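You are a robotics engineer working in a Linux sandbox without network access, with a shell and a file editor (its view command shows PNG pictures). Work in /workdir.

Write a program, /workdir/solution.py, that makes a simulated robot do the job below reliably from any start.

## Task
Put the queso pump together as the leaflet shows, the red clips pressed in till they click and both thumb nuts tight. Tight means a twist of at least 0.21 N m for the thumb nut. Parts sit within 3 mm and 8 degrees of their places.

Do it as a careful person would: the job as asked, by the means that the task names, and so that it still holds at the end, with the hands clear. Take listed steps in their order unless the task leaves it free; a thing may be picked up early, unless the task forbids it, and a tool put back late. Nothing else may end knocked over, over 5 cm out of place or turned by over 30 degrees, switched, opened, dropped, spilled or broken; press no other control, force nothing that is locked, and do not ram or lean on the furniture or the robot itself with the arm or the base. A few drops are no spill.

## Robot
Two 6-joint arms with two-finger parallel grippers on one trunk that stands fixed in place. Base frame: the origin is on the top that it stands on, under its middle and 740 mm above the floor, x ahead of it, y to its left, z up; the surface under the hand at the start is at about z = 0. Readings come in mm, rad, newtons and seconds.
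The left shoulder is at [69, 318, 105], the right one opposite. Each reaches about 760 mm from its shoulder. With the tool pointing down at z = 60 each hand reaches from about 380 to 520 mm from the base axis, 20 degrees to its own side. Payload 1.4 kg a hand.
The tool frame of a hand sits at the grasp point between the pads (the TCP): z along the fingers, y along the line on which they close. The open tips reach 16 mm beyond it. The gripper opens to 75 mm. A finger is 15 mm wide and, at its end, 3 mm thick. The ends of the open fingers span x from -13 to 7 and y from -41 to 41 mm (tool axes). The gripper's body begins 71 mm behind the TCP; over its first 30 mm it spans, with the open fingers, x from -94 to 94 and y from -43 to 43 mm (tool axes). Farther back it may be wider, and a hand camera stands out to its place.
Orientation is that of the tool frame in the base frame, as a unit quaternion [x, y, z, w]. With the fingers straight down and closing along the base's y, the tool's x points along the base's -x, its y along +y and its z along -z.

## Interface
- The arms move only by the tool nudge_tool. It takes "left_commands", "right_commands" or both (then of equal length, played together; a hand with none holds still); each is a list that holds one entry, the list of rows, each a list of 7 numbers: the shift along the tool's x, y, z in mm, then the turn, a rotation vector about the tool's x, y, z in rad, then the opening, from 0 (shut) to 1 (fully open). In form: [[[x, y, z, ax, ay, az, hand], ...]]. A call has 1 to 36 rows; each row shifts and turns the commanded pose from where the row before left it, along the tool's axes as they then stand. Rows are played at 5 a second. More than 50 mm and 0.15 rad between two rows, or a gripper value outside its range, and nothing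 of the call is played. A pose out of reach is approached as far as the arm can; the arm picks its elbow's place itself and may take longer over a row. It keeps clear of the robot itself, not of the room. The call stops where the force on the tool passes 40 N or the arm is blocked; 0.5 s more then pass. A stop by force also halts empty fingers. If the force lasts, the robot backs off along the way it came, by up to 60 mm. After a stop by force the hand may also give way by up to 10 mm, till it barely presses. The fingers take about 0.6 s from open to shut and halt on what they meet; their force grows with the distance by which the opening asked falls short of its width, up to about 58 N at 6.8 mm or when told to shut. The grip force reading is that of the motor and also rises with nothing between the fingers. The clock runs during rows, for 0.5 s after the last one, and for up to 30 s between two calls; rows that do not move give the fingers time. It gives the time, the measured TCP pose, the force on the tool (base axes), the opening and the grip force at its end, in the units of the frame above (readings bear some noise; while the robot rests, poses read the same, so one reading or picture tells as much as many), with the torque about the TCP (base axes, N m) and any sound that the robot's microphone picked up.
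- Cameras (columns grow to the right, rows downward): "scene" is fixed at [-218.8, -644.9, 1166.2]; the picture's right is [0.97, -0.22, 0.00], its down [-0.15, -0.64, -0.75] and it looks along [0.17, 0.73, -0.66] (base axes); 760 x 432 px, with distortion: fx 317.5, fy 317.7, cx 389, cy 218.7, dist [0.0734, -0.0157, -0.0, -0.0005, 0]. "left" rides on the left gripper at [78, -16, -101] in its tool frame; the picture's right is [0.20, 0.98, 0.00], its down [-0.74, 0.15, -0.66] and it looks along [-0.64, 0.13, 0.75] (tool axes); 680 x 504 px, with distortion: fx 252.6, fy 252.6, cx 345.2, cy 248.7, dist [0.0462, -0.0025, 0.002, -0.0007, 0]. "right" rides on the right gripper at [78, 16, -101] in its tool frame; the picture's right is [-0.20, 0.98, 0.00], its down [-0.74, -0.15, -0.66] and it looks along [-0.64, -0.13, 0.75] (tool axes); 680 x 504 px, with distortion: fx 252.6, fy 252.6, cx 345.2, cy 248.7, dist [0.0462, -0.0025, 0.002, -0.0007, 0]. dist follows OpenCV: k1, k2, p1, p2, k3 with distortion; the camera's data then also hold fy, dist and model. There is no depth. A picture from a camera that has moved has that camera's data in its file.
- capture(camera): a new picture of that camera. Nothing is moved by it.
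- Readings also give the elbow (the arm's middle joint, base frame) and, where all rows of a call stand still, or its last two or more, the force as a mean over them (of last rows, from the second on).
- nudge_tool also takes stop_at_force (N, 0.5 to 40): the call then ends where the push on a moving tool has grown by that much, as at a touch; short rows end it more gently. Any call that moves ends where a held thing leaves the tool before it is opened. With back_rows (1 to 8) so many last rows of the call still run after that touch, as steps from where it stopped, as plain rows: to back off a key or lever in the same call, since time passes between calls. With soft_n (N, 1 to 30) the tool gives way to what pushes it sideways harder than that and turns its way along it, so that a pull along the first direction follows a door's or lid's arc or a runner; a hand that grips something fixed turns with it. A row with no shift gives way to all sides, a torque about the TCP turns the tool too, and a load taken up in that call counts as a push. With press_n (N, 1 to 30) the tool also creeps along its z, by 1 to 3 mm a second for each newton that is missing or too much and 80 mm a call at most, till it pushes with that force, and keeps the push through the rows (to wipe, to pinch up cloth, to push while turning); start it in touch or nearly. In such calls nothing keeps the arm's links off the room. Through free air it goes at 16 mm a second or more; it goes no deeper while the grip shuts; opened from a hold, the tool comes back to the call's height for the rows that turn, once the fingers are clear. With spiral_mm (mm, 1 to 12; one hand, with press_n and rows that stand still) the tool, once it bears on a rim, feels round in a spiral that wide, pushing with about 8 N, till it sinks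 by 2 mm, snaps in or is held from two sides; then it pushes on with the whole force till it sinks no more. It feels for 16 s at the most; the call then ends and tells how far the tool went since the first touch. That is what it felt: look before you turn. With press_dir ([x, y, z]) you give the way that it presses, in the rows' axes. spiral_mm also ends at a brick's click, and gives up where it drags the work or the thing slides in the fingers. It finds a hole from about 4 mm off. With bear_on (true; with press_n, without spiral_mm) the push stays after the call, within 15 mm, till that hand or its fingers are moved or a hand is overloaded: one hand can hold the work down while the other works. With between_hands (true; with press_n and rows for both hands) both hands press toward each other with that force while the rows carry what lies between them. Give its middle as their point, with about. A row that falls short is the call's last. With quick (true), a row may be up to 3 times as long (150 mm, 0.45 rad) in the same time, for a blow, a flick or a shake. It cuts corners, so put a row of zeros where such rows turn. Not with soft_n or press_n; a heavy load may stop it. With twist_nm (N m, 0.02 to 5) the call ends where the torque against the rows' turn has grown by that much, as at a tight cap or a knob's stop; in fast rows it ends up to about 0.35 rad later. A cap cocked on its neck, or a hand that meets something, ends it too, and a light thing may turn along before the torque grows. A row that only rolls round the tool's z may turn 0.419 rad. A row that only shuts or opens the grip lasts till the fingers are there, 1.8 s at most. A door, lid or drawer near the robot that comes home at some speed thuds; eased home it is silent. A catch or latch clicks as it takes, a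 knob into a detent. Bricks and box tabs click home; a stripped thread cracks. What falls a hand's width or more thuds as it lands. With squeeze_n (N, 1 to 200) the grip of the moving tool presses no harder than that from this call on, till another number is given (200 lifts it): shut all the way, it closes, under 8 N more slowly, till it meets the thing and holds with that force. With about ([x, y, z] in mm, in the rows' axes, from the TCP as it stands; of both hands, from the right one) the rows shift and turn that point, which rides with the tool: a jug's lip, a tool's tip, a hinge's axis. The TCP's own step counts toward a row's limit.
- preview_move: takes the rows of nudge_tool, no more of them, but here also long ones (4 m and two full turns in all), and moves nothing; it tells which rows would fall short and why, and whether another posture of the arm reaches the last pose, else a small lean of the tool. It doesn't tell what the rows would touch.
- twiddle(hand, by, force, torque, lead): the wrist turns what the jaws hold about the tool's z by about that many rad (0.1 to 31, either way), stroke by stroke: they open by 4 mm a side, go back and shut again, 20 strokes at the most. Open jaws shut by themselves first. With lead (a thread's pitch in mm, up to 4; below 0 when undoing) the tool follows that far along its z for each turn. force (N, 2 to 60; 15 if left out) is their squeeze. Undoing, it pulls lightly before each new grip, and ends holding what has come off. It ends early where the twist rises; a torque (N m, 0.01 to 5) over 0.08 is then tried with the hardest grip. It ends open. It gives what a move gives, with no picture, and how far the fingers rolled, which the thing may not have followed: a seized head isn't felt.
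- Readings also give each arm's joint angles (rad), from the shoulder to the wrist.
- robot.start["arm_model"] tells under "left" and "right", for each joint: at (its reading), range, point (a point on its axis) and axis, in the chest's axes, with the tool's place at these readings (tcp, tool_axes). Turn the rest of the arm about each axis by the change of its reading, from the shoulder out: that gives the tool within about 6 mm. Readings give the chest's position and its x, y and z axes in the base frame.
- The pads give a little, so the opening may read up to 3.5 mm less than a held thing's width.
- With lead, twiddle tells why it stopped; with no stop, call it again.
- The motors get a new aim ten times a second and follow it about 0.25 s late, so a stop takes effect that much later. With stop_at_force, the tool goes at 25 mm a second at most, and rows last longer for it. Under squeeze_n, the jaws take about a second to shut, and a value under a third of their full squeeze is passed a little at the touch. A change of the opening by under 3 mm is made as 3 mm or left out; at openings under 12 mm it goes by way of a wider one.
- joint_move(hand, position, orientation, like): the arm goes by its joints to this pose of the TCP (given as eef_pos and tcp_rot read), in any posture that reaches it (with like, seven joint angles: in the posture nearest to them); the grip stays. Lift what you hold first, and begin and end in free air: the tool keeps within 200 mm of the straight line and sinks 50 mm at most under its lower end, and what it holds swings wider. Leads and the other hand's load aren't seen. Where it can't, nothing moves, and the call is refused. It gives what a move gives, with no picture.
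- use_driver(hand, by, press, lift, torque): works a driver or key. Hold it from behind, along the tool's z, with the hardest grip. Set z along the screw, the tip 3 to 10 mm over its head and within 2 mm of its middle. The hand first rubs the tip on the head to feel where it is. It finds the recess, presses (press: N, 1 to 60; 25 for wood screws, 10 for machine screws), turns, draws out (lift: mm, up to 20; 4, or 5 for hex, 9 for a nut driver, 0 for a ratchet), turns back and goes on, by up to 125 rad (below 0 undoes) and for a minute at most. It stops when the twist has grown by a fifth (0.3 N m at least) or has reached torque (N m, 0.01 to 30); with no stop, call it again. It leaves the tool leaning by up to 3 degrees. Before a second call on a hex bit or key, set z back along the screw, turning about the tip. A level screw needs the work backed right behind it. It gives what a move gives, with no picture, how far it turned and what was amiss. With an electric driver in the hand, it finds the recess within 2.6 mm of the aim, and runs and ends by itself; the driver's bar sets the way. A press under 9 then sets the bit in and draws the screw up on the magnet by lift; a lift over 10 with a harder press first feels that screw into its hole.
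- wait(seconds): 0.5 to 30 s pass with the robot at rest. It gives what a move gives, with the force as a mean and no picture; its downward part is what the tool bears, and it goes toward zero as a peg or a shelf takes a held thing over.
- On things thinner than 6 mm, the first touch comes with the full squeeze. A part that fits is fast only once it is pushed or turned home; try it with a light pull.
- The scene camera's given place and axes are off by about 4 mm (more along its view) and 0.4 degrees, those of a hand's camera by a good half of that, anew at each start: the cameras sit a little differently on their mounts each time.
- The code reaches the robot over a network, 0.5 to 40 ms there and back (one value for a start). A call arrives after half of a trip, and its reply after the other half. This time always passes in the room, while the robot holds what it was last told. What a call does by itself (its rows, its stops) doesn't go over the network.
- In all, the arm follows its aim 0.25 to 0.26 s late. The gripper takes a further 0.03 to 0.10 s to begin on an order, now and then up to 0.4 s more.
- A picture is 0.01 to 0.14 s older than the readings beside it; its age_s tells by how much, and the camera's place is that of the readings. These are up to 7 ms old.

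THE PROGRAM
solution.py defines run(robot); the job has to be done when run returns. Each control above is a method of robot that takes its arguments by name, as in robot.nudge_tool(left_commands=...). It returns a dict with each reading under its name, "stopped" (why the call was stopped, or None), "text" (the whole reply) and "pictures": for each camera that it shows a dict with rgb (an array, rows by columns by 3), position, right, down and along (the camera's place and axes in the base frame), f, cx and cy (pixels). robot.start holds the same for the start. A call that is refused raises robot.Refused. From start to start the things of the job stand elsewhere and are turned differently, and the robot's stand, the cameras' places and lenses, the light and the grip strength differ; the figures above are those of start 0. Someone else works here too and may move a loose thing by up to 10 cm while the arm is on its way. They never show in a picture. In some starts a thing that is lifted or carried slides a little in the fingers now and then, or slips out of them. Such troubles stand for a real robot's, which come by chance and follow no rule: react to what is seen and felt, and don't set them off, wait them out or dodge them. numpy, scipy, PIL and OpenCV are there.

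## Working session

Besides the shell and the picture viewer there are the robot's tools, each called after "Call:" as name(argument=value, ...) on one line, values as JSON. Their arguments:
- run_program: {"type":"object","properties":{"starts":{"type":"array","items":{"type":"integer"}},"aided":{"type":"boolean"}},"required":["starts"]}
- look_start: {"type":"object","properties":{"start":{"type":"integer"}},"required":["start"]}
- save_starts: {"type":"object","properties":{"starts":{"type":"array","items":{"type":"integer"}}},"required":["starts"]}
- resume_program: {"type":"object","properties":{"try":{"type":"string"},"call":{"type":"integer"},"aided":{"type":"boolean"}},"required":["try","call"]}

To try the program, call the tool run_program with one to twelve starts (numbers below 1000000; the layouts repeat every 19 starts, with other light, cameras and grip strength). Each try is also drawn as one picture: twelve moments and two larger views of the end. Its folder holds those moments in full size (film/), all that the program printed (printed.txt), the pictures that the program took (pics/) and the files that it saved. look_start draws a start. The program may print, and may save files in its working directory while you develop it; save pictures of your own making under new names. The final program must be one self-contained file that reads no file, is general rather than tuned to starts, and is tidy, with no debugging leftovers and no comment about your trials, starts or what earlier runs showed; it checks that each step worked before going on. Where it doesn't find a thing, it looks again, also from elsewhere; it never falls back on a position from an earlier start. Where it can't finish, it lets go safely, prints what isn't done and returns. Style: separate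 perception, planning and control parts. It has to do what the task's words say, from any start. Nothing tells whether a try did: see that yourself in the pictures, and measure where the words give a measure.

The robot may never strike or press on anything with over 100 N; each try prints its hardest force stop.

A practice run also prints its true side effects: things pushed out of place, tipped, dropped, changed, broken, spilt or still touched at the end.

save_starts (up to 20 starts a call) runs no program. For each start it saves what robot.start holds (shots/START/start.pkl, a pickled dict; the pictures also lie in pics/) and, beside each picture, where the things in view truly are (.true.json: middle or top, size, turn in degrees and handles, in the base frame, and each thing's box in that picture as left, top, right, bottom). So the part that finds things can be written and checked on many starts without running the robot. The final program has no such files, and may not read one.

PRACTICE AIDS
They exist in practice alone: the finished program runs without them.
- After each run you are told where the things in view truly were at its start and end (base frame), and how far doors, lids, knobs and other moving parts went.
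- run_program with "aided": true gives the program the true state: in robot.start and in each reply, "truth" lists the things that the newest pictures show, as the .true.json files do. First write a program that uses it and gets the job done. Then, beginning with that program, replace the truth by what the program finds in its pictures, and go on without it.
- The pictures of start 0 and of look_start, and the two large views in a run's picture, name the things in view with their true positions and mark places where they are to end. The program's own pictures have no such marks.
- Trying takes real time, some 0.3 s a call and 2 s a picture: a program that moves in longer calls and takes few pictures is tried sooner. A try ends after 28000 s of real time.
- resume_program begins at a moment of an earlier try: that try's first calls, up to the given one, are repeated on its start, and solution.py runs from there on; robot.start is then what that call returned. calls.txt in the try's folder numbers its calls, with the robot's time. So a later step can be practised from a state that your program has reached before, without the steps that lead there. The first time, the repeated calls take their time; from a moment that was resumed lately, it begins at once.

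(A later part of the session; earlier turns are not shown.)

```bash
cd /workdir; cat src/75_touch.py src/44_site.py src/56_pushing.py
```

```text
# ----------------------------------------------------------------------------------------------
# Control: the last millimetres
# ----------------------------------------------------------------------------------------------

def line_of(arm, tool, direction, heights):
    """The postures that have the tool at some heights above a pose."""
    postures = arm.model.solve(shift(np.outer(heights, direction)) @ tool)
    if (arm.model.room(postures) <= 0).any():
        raise Setback(f'a pose is out of the {arm.side} arm\'s reach')
    return postures


def land(arm, tool, height):
    """Comes down on a pose from a height, again if it is missed; gives the miss that is left."""
    trim = np.zeros(6)
    for start in (height, 12, 12):
        postures = line_of(arm, tool, way_up(tool), np.linspace(start, 0, 5))
        arm.follow(postures[:1] + trim, 0.3)
        arm.follow(postures + trim, 0.11, rest=1)
        miss = apply(arm.tool, FINGERTIP) - apply(tool, FINGERTIP)
        if norm(miss[:2]) < 2.2 and abs(miss[2]) < 1.2:
            break
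        trim += np.clip(postures[-1] - arm.joints, -0.012, 0.012)
    return miss


class RunUp:
    """Comes down on a pose the same way each time, so that friction leaves the same miss.

    Every joint is given a way of its own to go, also those that the descent hardly needs.
    """

    LEAST = np.array([0.014, 0.012, 0.012, 0.025, 0.03, 0.03])
    SPEED = 0.06

    def __init__(self, arm, tool, direction):
        self.arm, self.direction, self.trim = arm, direction, np.zeros(6)
        at, below = line_of(arm, tool, direction, (0, -6))
        self.offset = np.copysign(np.maximum(np.abs(at - below) * 14 / 6, self.LEAST), at - below)

    def start(self, tool):
        posture = line_of(self.arm, tool, self.direction, [0])[0] + self.trim + self.offset
        return np.clip(posture, self.arm.model.low + self.arm.model.errors[:6], self.arm.model.high + self.arm.model.errors[:6])

    def to(self, tool, beyond=0.0):
        """Stops at the pose, and learns from the miss, or goes on through it."""
        postures = line_of(self.arm, tool, self.direction, np.linspace(0, -beyond, 4))
        self.arm.follow([self.start(tool)], 0.25)
        self.arm.follow(postures + self.trim, self.SPEED, rest=2)
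        if not beyond:
            self.trim += postures[0] - self.arm.joints

    def down(self, tool, depth, speed=0.12):
        """Goes on from where it is to a depth below the pose."""
        reached = (place_of(tool) - place_of(self.arm.model.tool(self.arm.aim - self.trim))) @ self.direction
        self.arm.follow(line_of(self.arm, tool, self.direction, -np.linspace(reached, depth, 6)) + self.trim, speed, rest=1)

    def insert(self, tool, gap, way):
        """Goes down from a pose, over a gap and on into a fit; tells how far it has got into that."""
        def sunk():
            return (place_of(tool) - place_of(self.arm.tool)) @ self.direction - gap

        for depth in [depth for depth in (8, 15, 25, 35, 45) if depth < way - 1 or depth == 8] + [way + 2]:
            if depth == 8:
                self.to(tool, gap + depth)
            else:
                self.down(tool, gap + depth)
            for radius in (3, 5, 7):
                if sunk() < min(depth - 3, way - 2.5):
                    self.wiggle(radius)
            if sunk() < depth - 6.5:
                break
        return sunk()

    def wiggle(self, radius):
        """Circles once round the present aim, so that a part which bears on a rim can slip in."""
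        centre = self.arm.aim
        angles = np.linspace(0, 3 * np.pi, 19)[1:]
        circle = lifted(ring(1, angles), 0) * radius * np.minimum(1, np.minimum(angles, angles[-1] - angles) / 1.5)[:, None]
        self.arm.play(centre + circle @ np.linalg.inv(jacobian(centre))[:, 3:].T, rest=1)


def strain_for(arm, force, point):
    """How much farther the joints must be commanded for the hand to push with a force at a point."""
    lever = point - place_of(arm.tool)
    return jacobian(arm.joints).T @ np.r_[np.cross(lever, force), force] / 1000 / STIFFNESS


def press(arm, direction, point, most):
    """Pushes ever harder at a point till a click is heard, and eases off; tells whether it was."""
    rest, start = arm.aim, place_of(arm.tool)
    for force in np.arange(6, most + 1, 4):
        if has_clicked(arm) or (place_of(arm.tool) - start) @ direction > 9:
            break
        arm.follow([rest + strain_for(arm, force * direction, point)], 0.1, rest=1)
    arm.follow([rest], 0.2)
    return has_clicked(arm)


def has_clicked(arm):
    return 'snap' in arm.sounds or 'click' in arm.sounds


class Screwing:
    """Turns a nut stroke by stroke.  While it runs, the fingers slip before its thread can strip."""

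    RUNNING_SQUEEZE = 28.0
    MET, TIGHT = 0.19, 0.48           # twists in N m as they read, with the wrist's friction

    def __init__(self, arm, tools, opening, axis):
        self.arm, self.opening, self.axis = arm, opening, axis
        self.postures = arm.model.solve(tools)
        self.sunk = arm.model.solve(shift(np.outer(np.linspace(0, -2, len(tools)), axis[:3, 2])) @ tools)
        self.span = np.abs(turn_of(tools[1:] @ inverse(tools[:-1])) @ axis[:3, 2]).sum()

    @property
    def twist(self):
        """With which the hand turns the nut clockwise."""
        lever = (place_of(self.arm.tool) - place_of(self.axis)) / 1000
        return (self.arm.torque + np.cross(lever, self.arm.force)) @ self.axis[:3, 2]

    def take(self, squeeze):
        self.arm.grip(0, squeeze)
        if not 24 < self.arm.width < 33:
            raise Setback(f'the fingers shut to {self.arm.width:.0f} mm beside the nut')

    def go_back(self):
        self.arm.grip(self.opening)
        reached = norm(self.postures - self.arm.aim, axis=1).argmin()
        self.arm.follow(self.postures[reached::-1], 1.15)

    def stroke(self):
        """Turns the nut through the whole span; tells whether it has come to bear on something."""
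        self.take(self.RUNNING_SQUEEZE)
        try:
            self.arm.follow(self.sunk, 1.15)
            met = self.twist > self.MET
        except Slipped:
            met = True
        self.go_back()
        return met

    def screw(self, turns):
        """Goes on for so many turns at most; tells whether the nut got tight."""
        return any(self.stroke() and self.tighten() for _ in range(int(turns * 2 * np.pi / self.span) + 1))

    def tighten(self):
        """Goes on in short steps with the hardest grip; tells whether the twist got high enough."""
        self.take(200)
        lengths, twists = np.linspace(0, self.span, len(self.postures)), [0]
        for angle in np.arange(0.03, min(self.span, 0.8), 0.03):
            self.arm.play(along(self.postures, lengths, [angle]), rest=1)
            twists.append(self.twist)
            if min(twists[-2:]) > self.TIGHT - 0.12 and twists[-1] > self.TIGHT:
                break
        self.go_back()
        return max(twists) > self.TIGHT
# ----------------------------------------------------------------------------------------------
# Perception: what is known of the work place
# ----------------------------------------------------------------------------------------------

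@dataclass(eq=False)
class Part:
    kind: Kind
    pose: np.ndarray
    seat: int = None                 # the index of its seat, once it is put in
    tight: bool = False
    close_ups: list = None           # pictures from near by, if it has been inspected as it now lies

    @property
    def middle(self):
        return apply(self.pose, self.kind.body.middle)


@dataclass
class Site:
    board: np.ndarray
    housing: np.ndarray = None
    surveyed: bool = False
    parts: list = field(default_factory=list)       # all that are not in a hand
    heaps: list = field(default_factory=list)       # outline and height of each layer of cloth

    @property
    def leaflet(self):
        return self.board @ LEAFLET_ON_BOARD

    @property
    def furniture(self):
        return [(HOUSING, self.housing), (LEAFLET, self.leaflet)]

    @property
    def area(self):
        """The corners of the ground on which parts may lie."""
        return place_of(self.board)[:2] - (400, 450), place_of(self.board)[:2] + (160, 450)

    @contextmanager
    def in_doubt(self):
        """For a while, the arms keep as high above everything as they do before the survey."""
        before, self.surveyed = self.surveyed, False
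        try:
            yield
        finally:
            self.surveyed = before

    def seat(self, kind, index):
        """Where a part is to go; the rotor's pins lie as the play on its shaft has left them."""
        for part in self.parts:
            if kind is ROLLER and part.kind is ROTOR and part.seat is not None:
                return part.pose @ inverse(ROTOR.seats[0]) @ kind.seats[index]
        return self.housing @ kind.seats[index]

    def open_seats(self, kind):
        taken = [part.seat for part in self.parts if part.kind is kind]
        return [index for index in range(len(kind.seats)) if index not in taken]

    def loose(self, kind=None):
        return [part for part in self.parts if part.seat is None and kind in (None, part.kind)]

    def move_housing(self, pose):
        """Takes a new pose of the housing, which carries along what is mounted in it."""
        for part in self.parts:
            if part.seat is not None:
                part.pose = pose @ inverse(self.housing) @ part.pose
        self.housing = pose

    def bodies(self, without=None):
        """The housing and the parts, as (body, pose) pairs."""
        return [(HOUSING, self.housing)] + [(part.kind.body, part.pose) for part in self.parts if part is not without]

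    def screens(self, point, without=None):
        """What may hide something at a point."""
        return [(body, pose) for body, pose in self.bodies(without)
                if norm(apply(pose, body.middle) - point) < body.radius + 120]

    def inside_board(self, points):
        """How far points lie inside the board's edge; below zero if off the board."""
        flat = (points[..., :2] - place_of(self.board)[:2]) @ self.board[:2, :2]
        return (np.array([270, 330]) - np.abs(flat)).min(-1)

    def surface(self, points):
        """The height of the board, or of the table beside it."""
        return np.where(self.inside_board(points) > 2, BOARD_TOP, 0.0)

    def depth(self, kind, poses):
        """How deep a part would stick in the board or the table; below zero if it floats."""
        skin = apply(poses, kind.skin)
        return (self.surface(skin) - skin[..., 2]).max(-1)

    def settled(self, kind, poses):
        """Poses raised or lowered till the part touches the board or the table."""
        return shift(np.multiply.outer(self.depth(kind, poses), Z)) @ poses
# ----------------------------------------------------------------------------------------------
# Planning: pushing a part out of a place where no grasp reaches it
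# ----------------------------------------------------------------------------------------------

@dataclass
class Push:
    """An arm's fingertips go through some poses, from beside a part, and move it by a shift."""
    cost: float
    side: str
    tools: np.ndarray
    opening: float
    shift: np.ndarray


def pushes(planner, part, beside, count=8):
    """Some good ways to push a part to where it is easier to take.

    The planner's terrain lacks the part; the navigators in beside have it in theirs.
    """
    shifts = clear_shifts(planner, part)
    if not len(shifts):
        return []
    yaws = np.array([0, -30, 30, 45] if part.kind.alike else [0]) * DEG
    ends = np.array([moved(part.pose, np.r_[yaw * Z, by], part.middle) for by in shifts for yaw in yaws])
    ends = planner.site.settled(part.kind, ends)
    costs = np.min([Reaches(navigator, part.kind, ends, part.kind.grasps, 25, 40 * DEG).by_pose(0)
                    for navigator in planner.navigators.values()], axis=0)
    costs = np.minimum(costs, 6).reshape(-1, len(yaws)).mean(1) + norm(shifts, axis=1) / 150
    room = norm((part.middle + shifts)[:, None, :2] - PILLARS, axis=2).min(1)
    costs += np.maximum(160 - room, 0) / 20
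    found = []
    for index in np.argsort(costs)[:40]:
        for extra, track in enumerate(tracks_behind(planner.terrain, part, shifts[index])):
            for side, navigator in planner.navigators.items():
                if best := push_along(navigator, beside[side], part, track):
                    found.append(Push(best[0] + costs[index] + extra, side, *best[1:], shifts[index]))
        if len(found) >= count:
            break
    return found


def clear_shifts(planner, part):
    """The shifts by which a part can slide without meeting anything or climbing the board's edge."""
    site, terrain, shifts = planner.site, planner.terrain, []
    for way in lifted(ring(1, yaw_of(site.board) + around(24)), 0):
        for length in (25, 50, 80, 110, 140):
            poses = shift(np.outer(np.linspace(0, length, 12), way)) @ part.pose
            depths, skin = site.depth(part.kind, poses), apply(poses[2:], part.kind.skin)
            climb = (depths - np.minimum.accumulate(depths)).max()
            if climb < 3 and terrain.height_near(skin, 2).max() < BOARD_TOP + 2:
                shifts.append(length * way)
    return np.array(shifts)


def tracks_behind(terrain, part, by):
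    """The ways of a fingertip that comes up from behind a part: just over the ground, or over the board's level."""
    way, skin = unit(by), apply(part.pose, part.kind.skin)
    in_line = skin[np.abs((skin - part.middle) @ np.cross(Z, way)) < 11]
    low = part.middle + np.outer(np.linspace(-16, norm(by), 9) + ((in_line - part.middle) @ way).min(), way)
    floor = np.maximum.accumulate(terrain.height_near(low, 10)[::-1])[::-1]
    low[:, 2] = np.r_[floor[0], floor[:-1]] + 3
    high = np.maximum(low, (-np.inf, -np.inf, BOARD_TOP + 2))
    tracks = [low] * int(low[-1, 2] < terrain.height_near(low[-1] + 15 * way, 0) + 8) + [high] * int(low[0, 2] < high[0, 2])
    return [track for track in tracks if track[0, 2] < in_line[:, 2].max() - 5]


def push_along(navigator, beside, part, track):
    """The best poses in which fingertips can go along a track: upright, a little apart and side by side."""
    way = unit((track[-1] - track[0]) * (1, 1, 0))
    overlap = apply(part.pose, part.kind.skin)[:, 2].max() - track[0, 2]
    leans = turn(Z, around(18))[:, None] @ turn(Y, np.arange(10, 61, 10) * DEG) @ turn(Z, -around(18))[:, None]
    turns = (np.vstack([np.eye(4)[None], *leans])[:, None] @ turn(Z, around(24)) @ DOWN).reshape(-1, 4, 4)
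    lean, in_file = np.pi - tilt_of(turns), np.abs(turns[:, :3, 1] @ way)
    tools = shift(track[:, None] + np.outer(6 * np.sin(lean), Z)) @ turns @ shift(-FINGERTIP)
    farther_back = overlap * (0.3 * in_file + np.maximum(turns[:, :3, 2] @ way / np.cos(lean), 0))
    tools[0] = shift(np.outer(-farther_back, way)) @ tools[0]
    postures = navigator.model.solve(np.array([shift(25 * way_up(tools[0])) @ tools[0], *tools]))
    costs = (lean / (40 * DEG)) ** 2 + in_file + 0.04 / np.maximum(navigator.model.room(postures).min(0), 0.03)
    for opening, gap, to_robot, cost in ((10, 4, 5, 0.0), (6, 2, 3, 1.0), (6, 2, -3, 5.0)):
        free = navigator.in_reach(postures).all(0)
        for index, station in enumerate(postures):
            free[free] = (beside if index < 2 else navigator).free(station[free], opening, gap, 0.5, to_robot=to_robot)
        if free.any():
            best = np.where(free, costs, np.inf).argmin()
            return costs[best] + cost, tools[:, best], opening
    return None
```

```bash
cd /workdir; cat src/55_grasping.py src/50_terrain.py
```

```text
# ----------------------------------------------------------------------------------------------
# Planning: grasps, and places to put a part down and take it anew
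# ----------------------------------------------------------------------------------------------

@dataclass(eq=False)
class Reach:
    """An arm at a part: the part's pose, the grasp, and how far the fingers may open there."""
    cost: float
    side: str = None
    pose: np.ndarray = None
    grasp: Grasp = None
    opening: float = None
    seat: int = None
    lift: float = 0.0                # how far above its place the part has to be let go

    @property
    def tool(self):
        return self.pose @ self.grasp.pose


class Reaches:
    """What it costs one arm to have a part in each of some poses with each of some grasps."""

    FITS = ((14, 4, 2.0, 0.0), (12, 3, 0.8, 0.5), (7, 2, 0.8, 1.2), (5, 1, 0.3, 3.0))   # slack, gap beside and below, cost

    def __init__(self, navigator, kind, poses, grasps, rise, slant=6 * DEG, mounting=False):
        """The arm must also get higher by rise; the fingers' line may leave the level by slant."""
        self.side, self.grasps = navigator.model.side, grasps
        self.poses = poses[:, None] @ kind.symmetries
        tools = self.poses[:, :, None] @ np.array([grasp.pose for grasp in grasps])
        lean, tip = np.pi - tilt_of(tools), np.arcsin(np.abs(tools[..., 2, 1]).clip(0, 1))
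        upright = self.poses[..., None, 2, 2] > (0.9 if mounting and not kind.reversible else -2)
        index = np.nonzero((lean < 62 * DEG) & (tip < slant) & upright)
        tools = tools[index]
        postures = np.array([navigator.model.solve(shift(up * way_up(tools)) @ tools) for up in (0, rise / 2, rise)])
        costs = (np.array([grasp.cost + mounting * grasp.mounting_cost for grasp in grasps])[index[2]]
                 + (lean[index] / (24 * DEG if mounting else 45 * DEG)) ** 3 + (tip[index] / (20 * DEG)) ** 2
                 + 0.04 / np.maximum(navigator.model.room(postures).min(0), 0.03))
        self.index, self.postures = index, postures[-1]
        widths = np.array([grasp.width for grasp in grasps])[index[2]]
        waiting = navigator.in_reach(postures).all(0)
        self.costs, self.openings = np.full(lean.shape, np.inf), np.zeros(lean.shape)
        for slack, beside, below, cost in self.FITS:
            for width in np.unique(widths[waiting]):
                free = waiting & (widths == width)
                for height in postures[::2]:
                    free[free] = navigator.free(height[free], width + slack, beside, below)
                waiting &= ~free
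                found = tuple(axis[free] for axis in index)
                self.costs[found], self.openings[found] = costs[free] + cost, width + slack

    def by_pose(self, onward):
        """For each pose the least cost, given what each grasp costs from there on."""
        return (self.costs.min(1) + onward).min(1, initial=np.inf)

    def by_grasp(self, onward):
        """For each grasp the least cost, given what each pose costs from there on."""
        return (self.costs.min(1) + np.reshape(onward, (-1, 1))).min(0, initial=np.inf)

    def cheapest(self, onward=0.0, arm=None, count=25):
        """The cheapest reaches; onward is added to the table of costs, as is the arm's way there."""
        costs = self.costs + onward
        if arm and arm.side == self.side:
            costs = costs + np.minimum(self.ways(arm.aim), 0.4)
        elif arm:
            costs = costs + 0.8
        order = np.argsort(costs, axis=None)[:count]
        return [Reach(costs[index], self.side, self.poses[index[:2]], self.grasps[index[2]], self.openings[index], index[0])
                for index in zip(*np.unravel_index(order, costs.shape)) if np.isfinite(costs[index])]

    def ways(self, joints):
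        ways = np.zeros(self.costs.shape)
        ways[self.index] = 1.5 * np.nan_to_num(np.abs(self.postures - joints).max(1))
        return ways


class Planner:
    """Finds the cheapest chain of grasps that brings a part of one kind to an open seat."""

    REGRASP = 3.0
    GOOD_ENOUGH = 6.0
    LIFTS = (0.0, 2.0, 4.5)

    def __init__(self, site, navigators, kind):
        self.site, self.navigators, self.kind = site, navigators, kind
        self.open_seats, self.terrain = site.open_seats(kind), next(iter(navigators.values())).terrain

    def at_seats(self, side, grasps, lift=0.0):
        seats = shift(lift * Z) @ np.array([self.site.seat(self.kind, index) for index in self.open_seats])
        return Reaches(self.navigators[side], self.kind, seats, grasps, self.kind.entry + 10 - lift, mounting=True)

    def at_stops(self, side, grasps, lift=0.0):
        return Reaches(self.navigators[side], self.kind, shift(lift * Z) @ self.stops, grasps, 25)

    def spots(self):
        """Roomy places on the board, spread over what the arms reach with ease."""
        centre = place_of(self.site.board)[:2]
        places = Grid(centre - (260, 320), centre + (60, 320), 10.0).places.reshape(-1, 2)
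        room = np.zeros(len(places))
        for radius in range(25, 110, 15):
            room[self.terrain.height_near(places, radius) < BOARD_TOP + 3] = radius
        room[self.site.inside_board(places) < 45] = 0
        radii = np.array([norm(places - navigator.model.foot[:2, 3], axis=1) for navigator in self.navigators.values()])
        spots = []
        for wanted in [*np.abs(radii - 260), *np.abs(radii - 340), *np.abs(radii - 300), radii.max(0), radii.max(0)]:
            worth = np.where(room >= 40, room - 0.4 * wanted, -np.inf)
            if np.isfinite(worth.max()):
                spots.append(places[worth.argmax()])
                room[norm(places - spots[-1], axis=1) < 70] = 0
        return spots

    @cached_property
    def stops(self):
        """The poses in which the part may be put down on its way."""
        turns = self.kind.lying(30 * DEG)
        poses = np.vstack([self.kind.laid(turns, spot, BOARD_TOP) for spot in self.spots()] + [np.zeros((0, 4, 4))])
        return poses[self.terrain.clears(apply(poses, self.kind.skin), 8, -2)]

    @cached_property
    def mounting(self):
        """For each arm, what it costs to put the part in with each grasp."""
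        return {side: self.at_seats(side, self.kind.grasps).by_grasp(0) for side in self.navigators}

    @cached_property
    def by_stops(self):
        """The cost still to come at each stop, and with each grasp of each arm."""
        tables = {side: self.at_stops(side, self.kind.grasps) for side in self.navigators}
        holding = dict(self.mounting)
        for _ in range(4):
            lying = self.REGRASP + np.min([tables[side].by_pose(holding[side]) for side in tables], axis=0)
            holding = {side: np.minimum(holding[side], tables[side].by_grasp(lying)) for side in tables}
        return lying, holding

    def picks(self, pose, sides, working):
        """The best ways to take the part where it lies."""
        tables = [Reaches(self.navigators[side], self.kind, self.kind.tidied(pose)[None], self.kind.grasps, 25, 40 * DEG)
                  for side in sides or self.navigators]
        reaches = [reach for table in tables for reach in table.cheapest(self.mounting[table.side], working)]
        if not any(reach.cost < self.GOOD_ENOUGH for reach in reaches) and len(self.stops):
            reaches = [reach for table in tables for reach in table.cheapest(self.by_stops[1][table.side], working)]
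        return reaches

    def places(self, arm, grasp, to_seat=True):
        """Where best to take the part that an arm holds: to a seat, or to a stop."""
        def lowered(reaches, lift, seats):
            return [replace(reach, cost=reach.cost + lift / 2, pose=shift(-lift * Z) @ reach.pose,
                            seat=seats and seats[reach.seat], lift=lift) for reach in reaches]

        reaches = []
        for lift in self.LIFTS if to_seat else ():
            reaches += lowered(self.at_seats(arm.side, [grasp], lift).cheapest(), lift, self.open_seats)
        if not any(reach.cost < self.GOOD_ENOUGH for reach in reaches) and len(self.stops):
            onward = np.minimum(self.by_stops[0], 50)[:, None, None]
            for lift in self.LIFTS:
                reaches += lowered(self.at_stops(arm.side, [grasp], lift).cheapest(onward), lift, None)
        return sorted(reaches, key=lambda reach: reach.cost)

    def stroke(self, seat, working):
        """The best stroke for a nut: an arm, its opening, and the tool's poses in clockwise order."""
        best, grasps = (np.inf,), [grasp for grasp in self.kind.grasps if not grasp.cost]
        for side, navigator in self.navigators.items():
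            table = Reaches(navigator, self.kind, (seat @ shift(2 * Z))[None], grasps, 24, mounting=True)
            count = len(self.kind.symmetries)
            for length in range(2, count // 2 + 2):
                runs = (np.arange(count)[:, None] - np.arange(length)) % count
                costs = table.costs[0, runs].max(1) + 24 / (length - 1) + 0.5 * (side != working.side)
                first, which = np.unravel_index(costs.argmin(), costs.shape)
                if costs[first, which] < best[0]:
                    best = (costs[first, which], side, table.openings[0, runs[first], which].min(),
                            table.poses[0, runs[first]] @ grasps[which].pose)
        if len(best) == 1:
            raise Setback('no hand can turn it')
        return best[1:]
# ----------------------------------------------------------------------------------------------
# Planning: free space and paths
# ----------------------------------------------------------------------------------------------

class Terrain:
    """The height of everything that a hand must stay above, on a grid of 1 mm."""

    CORNER = np.array([-250.0, -950.0])
    CELLS = (1100, 1900)

    UNSEEN = 135.0

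    def __init__(self, site, arms=(), without=None):
        """arms holds a model and a posture for each arm that is in the way."""
        self.heights = np.full(self.CELLS, self.UNSEEN, 'f4')
        self.widened = {}
        if site.surveyed:
            known = apply(site.board, lifted(rectangle(-800, 600, -540, 540), 0))[:, :2] - self.CORNER
            cv2.fillConvexPoly(self.heights, known[:, ::-1].astype('i4'), 0)
            for body, pose in [(BOARD, site.board)] + site.bodies(without):
                self.add(body, pose)
        for outline, top in site.heaps:
            self.add_prism(outline, top)
        doubt = 4 if site.surveyed else 40
        depth, half_width, height = LEAFLET.corners.max(0)
        for x in np.arange(0, depth, 6):
            strip = rectangle(x - doubt, depth + 60, -half_width - doubt, half_width + doubt)
            self.add_prism(apply(site.leaflet, lifted(strip, 0))[:, :2], BOARD_TOP + (x + 6) * height / depth)
        self.add_disc(np.zeros(2), MAST, 900)
        for foot in FOOT.values():
            self.add_disc(foot, 42, 75)
            self.add_prism(foot[:2] + rectangle(-24, 24, -94, 94), 16)
        for model, joints in arms:
            places = place_of(model.foot @ np.array(link_frames(joints)))
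            for start, end, radius in zip(places[1:], places[2:], (42, 42, 60, 60, 100)):
                self.add_prism(np.vstack([ring(radius, around(16), place[:2]) for place in (start, end)]), 900)

    def add(self, body, pose):
        for corners in body.solids:
            corners = apply(pose, corners)
            self.add_prism(corners[:, :2], corners[:, 2].max())

    def add_disc(self, centre, radius, top):
        self.add_prism(ring(radius, around(16), centre[:2]), top)

    def add_prism(self, corners, top):
        cells = corners - self.CORNER - 0.5
        low = np.clip(cells.min(0).astype(int) - 1, 0, self.CELLS)
        high = np.clip(cells.max(0).astype(int) + 3, 0, self.CELLS)
        window = self.heights[low[0]:high[0], low[1]:high[1]]
        if window.size:
            outline = cv2.convexHull(np.round((cells - low)[:, ::-1] * 16).astype('i4'))
            np.maximum(window, cv2.fillConvexPoly(np.zeros_like(window), outline, float(top), shift=4), out=window)

    def height_near(self, points, radius):
        """The greatest height within a radius of each point."""
        cell = 1 if radius < 5 else 2 if radius < 14 else 5
        if radius not in self.widened:
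            pooled = cv2.dilate(self.heights, np.ones((cell, cell)), anchor=(0, 0))[::cell, ::cell]
            size = 2 * round(radius / cell) + 1
            self.widened[radius] = cv2.dilate(pooled, cv2.getStructuringElement(cv2.MORPH_ELLIPSE, (size, size)))
        heights = self.widened[radius]
        rows, columns = (np.clip(((points[..., axis] - self.CORNER[axis]) / cell).astype('i4'), 0, size - 1)
                         for axis, size in enumerate(heights.shape))
        return heights[rows, columns]

    def clears(self, points, beside, above):
        """Whether all points of each set keep these gaps."""
        return (points[..., 2] > self.height_near(points, beside) + above).all(-1)


@lru_cache(maxsize=None)
def hand_points(side, opening):
    """Points on a hand: close together on the ends of the fingers, farther apart on the rest."""
    ends = fingers_body(opening, FINGER[:4]).skin(3.0)
    rest = hand_body(opening, FINGER[3:])
    camera = Body()
    lens = np.array([78, -16 if side == 'left' else 16, -101])
    housing = np.vstack([lifted(rectangle(-21, 21, -21, 21), z) for z in (0, -23)])
    camera.solid(apply(shift(lens) @ turn(Y, -40 * DEG), housing), lifted(rectangle(0, 6, -20, 20), -110))
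    return ends.astype('f4'), np.vstack([rest.skin(12.0), camera.skin(12.0)]).astype('f4')


def gap_to_robot(side, joints, hand):
    """For each posture, how far the points of a hand stay from the room that the robot's body claims."""
    frames = link_frames(joints)
    x, y, z = np.moveaxis(apply((inverse(frames[1]) @ frames[6]).astype('f4'), hand), -1, 0)
    along_arm = np.clip(z, -10, LINKS[2, 2])
    upper_arm = np.sqrt(x ** 2 + y ** 2 + (z - along_arm) ** 2) - np.interp(along_arm, (30, 80), (48, 41))
    x, y, z = np.moveaxis(apply(frames[6].astype('f4'), hand) + FOOT[side], -1, 0)
    ahead, outward = x - FOOT[side][0], np.abs(y) - abs(FOOT[side][1])
    feet = np.max([np.abs(ahead) - 43, np.abs(outward) - 113, z - 70], axis=0)
    other_arm = np.where(y * FOOT[side][1] < 0, np.hypot(ahead, outward - LINKS[1, 0]) - 48, np.inf)
    return np.min([upper_arm, feet, other_arm, np.hypot(x, y) - MAST], axis=(0, -1))


class Navigator:
    """Tells for one arm which postures are free, and finds paths between them."""

    TRANSIT = 14
    RISE = 10.0

    def __init__(self, model, terrain):
        self.model, self.terrain = model, terrain

    def free(self, joints, opening, gap, above=None, load=None, to_robot=None):
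        """For each posture, whether the hand and the points of its load keep a gap to all else."""
        above, to_robot = gap if above is None else above, to_robot or 2.5 + gap / 2
        frames = [(self.model.foot @ frame).astype('f4') for frame in link_frames(joints)]
        wrist = np.stack([apply(frames[2], (150, 0, 40)), place_of(frames[3]), place_of(frames[4]),
                          apply(frames[4], (0, 0, 55))], axis=1)
        ends, rest = hand_points(self.model.side, round(opening))
        free = self.terrain.clears(wrist, 42, 40)
        for points, beside, over in ((rest, gap + 6, above + 2), (ends, gap, above), (load, gap + 2, above)):
            if points is not None and free.any():
                turns = np.swapaxes(frames[6][free, :3, :3], 1, 2)
                points = points.astype('f4') @ turns + frames[6][free, None, :3, 3]
                free[free] = self.terrain.clears(points, beside, over)
        free[free] = self.elbow_room(joints[free], opening) > to_robot
        return free

    def elbow_room(self, joints, opening):
        """The hand's gap to the robot's body.  The robot judges that by its motors, and halts if there is none."""
        model, gaps = self.model, np.full(len(joints), 99.0)
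        near = norm(place_of(model.tool(joints))[:, None, :2] - PILLARS, axis=2).min(1) < 290 if len(joints) else []
        if np.any(near):
            ends, rest = hand_points(model.side, round(opening))
            hand = np.vstack([ends[::12], rest[::2]])
            gaps[near] = np.minimum(gap_to_robot(model.side, joints[near] - model.errors[:6], hand),
                                    gap_to_robot(model.side, joints[near], hand) + 6)
        return gaps

    def in_reach(self, joints, room=0.05):
        """Whether postures keep off the joints' limits, and the wrist off the arm's own axis."""
        with np.errstate(invalid='ignore'):
            return (self.model.room(joints) > room) & (wrist_out(joints) > 45) & (joints[..., 2] > -1.05)

    def above(self, tool, height, opening):
        """The posture at a height over a pose, or as near to that as the arm gets."""
        postures = self.model.solve(shift(np.outer(np.arange(0, height + 1, 5), way_up(tool))) @ tool)
        postures = postures[:max(np.cumprod(self.in_reach(postures, 0.03)).sum(), 1)]
        gaps = self.elbow_room(postures, opening)
        return postures[np.cumprod(gaps >= min(gaps[0], 4)).sum() - 1]

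    def aloft(self, postures, opening, gap, load):
        """Whether postures are fit to travel in: free, and above any part that was moved unseen."""
        tips = apply(self.model.tool(postures), FINGERTIP)
        return tips[:, 2].min() > BOARD_TOP + 26 + gap and self.free(postures, opening, gap, load=load).all()

    def ascent(self, joints, opening, load):
        """Postures that lead up from one, and aside if need be, until there is room to travel."""
        path = [joints]
        while len(path) < 25:
            if self.aloft(path[-1][None], opening, self.TRANSIT, load):
                return path
            path.append(self.step_up(path[-1], opening, load))
        for by in (20, 40, 70):
            for count in range(4, len(path), 3):
                aside = self.model.solve(shift(lifted(ring(by, around(8)), 0)) @ self.model.tool(path[count]))
                for posture in aside[self.in_reach(aside, 0.02)]:
                    if self.aloft(np.array([posture]), opening, self.TRANSIT, load):
                        return path[:count + 1] + [posture]
        return path[:8]

    def step_up(self, joints, opening, load):
        """A posture a little higher: straight up if that can be, else tilted or farther from the robot's body."""
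        model, wanted = self.model, 3 + self.TRANSIT / 2
        tool = model.tool(joints)
        straight = model.solve(shift(self.RISE * way_up(tool)) @ tool)
        if self.in_reach(straight, 0.02) and self.elbow_room(straight[None], opening)[0] > wanted:
            return straight
        tilted = [model.raised(joints, self.RISE, self.RISE * outward) for outward in (0, 0.5, 1, 1.5)]
        options = np.vstack([straight, tilted, model.solve(shift(lifted(ring(self.RISE, around(8)), self.RISE / 2)) @ tool)])
        merits = np.where(self.in_reach(options, 0.02), -0.1 * np.arange(len(options)), -np.inf)
        fit = np.isfinite(merits)
        merits[fit] += np.minimum(self.elbow_room(options[fit], opening), wanted)
        merits[2:][fit[2:]] -= 50 * ~self.free(options[2:][fit[2:]], opening, 3, load=load, to_robot=-9)
        return options[merits.argmax()] if merits.max() > -25 else tilted[0]

    def passable(self, path, opening, load):
        postures = between(np.array(path), 0.04)
        least = min(40, wrist_out(postures[[0, -1]]).min() - 1)
        return ((self.model.room(postures) > 0) & (wrist_out(postures) > least)).all() and self.aloft(postures, opening, self.TRANSIT - 4, load)

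    def route(self, start, goal, opening, load=None):
        """A path of postures that rises from the start and comes straight down on the goal."""
        up, down = self.ascent(start, opening, load), self.ascent(goal, opening, load)
        for vias in self.detours(up[-1], down[-1]):
            if self.passable([up[-1], *vias, down[-1]], opening, load):
                return np.array(up + vias + down[::-1])
        raise Setback('no free path for the ' + self.model.side + ' arm')

    def detours(self, start, goal):
        """Ever longer ways round whatever lies between two postures."""
        yield []
        for height in (25, 50, 80, 120, 170):
            first, middle, last = (self.model.raised(q, height) for q in (start, (start + goal) / 2, goal))
            yield from ([middle], [first], [last], [first, last], [first, middle, last])
        chance = np.random.default_rng(0)
        for _ in range(200):
            aloft = np.array([0, -0.3, 0.2, 1.1, 0, 0]) + chance.normal(0, 0.3, 6)
            first, last = (np.r_[q[0], aloft[1:5], q[5]] for q in (start, goal))
            lift = chance.uniform(0, 80)
            yield [self.model.raised(start, lift), first, last, self.model.raised(goal, lift)]
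            yield [self.model.raised((start + goal) / 2, lift) + chance.normal(0, 0.3, 6)]
            first[0] = last[0] = chance.uniform(0.3, 0.9) * (start[0] + goal[0]) / 2
            yield [first, last]


def way_up(tools):
    """The steepest direction in which fingers can leave what lies between them."""
    closing = tools[..., :3, 1]
    return unit(Z - closing * closing[..., 2:])


def between(path, step):
    """A path of postures with more of them put in, so that no joint moves by more than a step."""
    lengths = np.r_[0, np.cumsum(np.abs(np.diff(path, axis=0)).max(1))]
    return along(path, lengths, np.union1d(lengths, np.arange(0, lengths[-1], step)))


def along(path, lengths, stations):
    return np.column_stack([np.interp(stations, lengths, angles) for angles in path.T])
```

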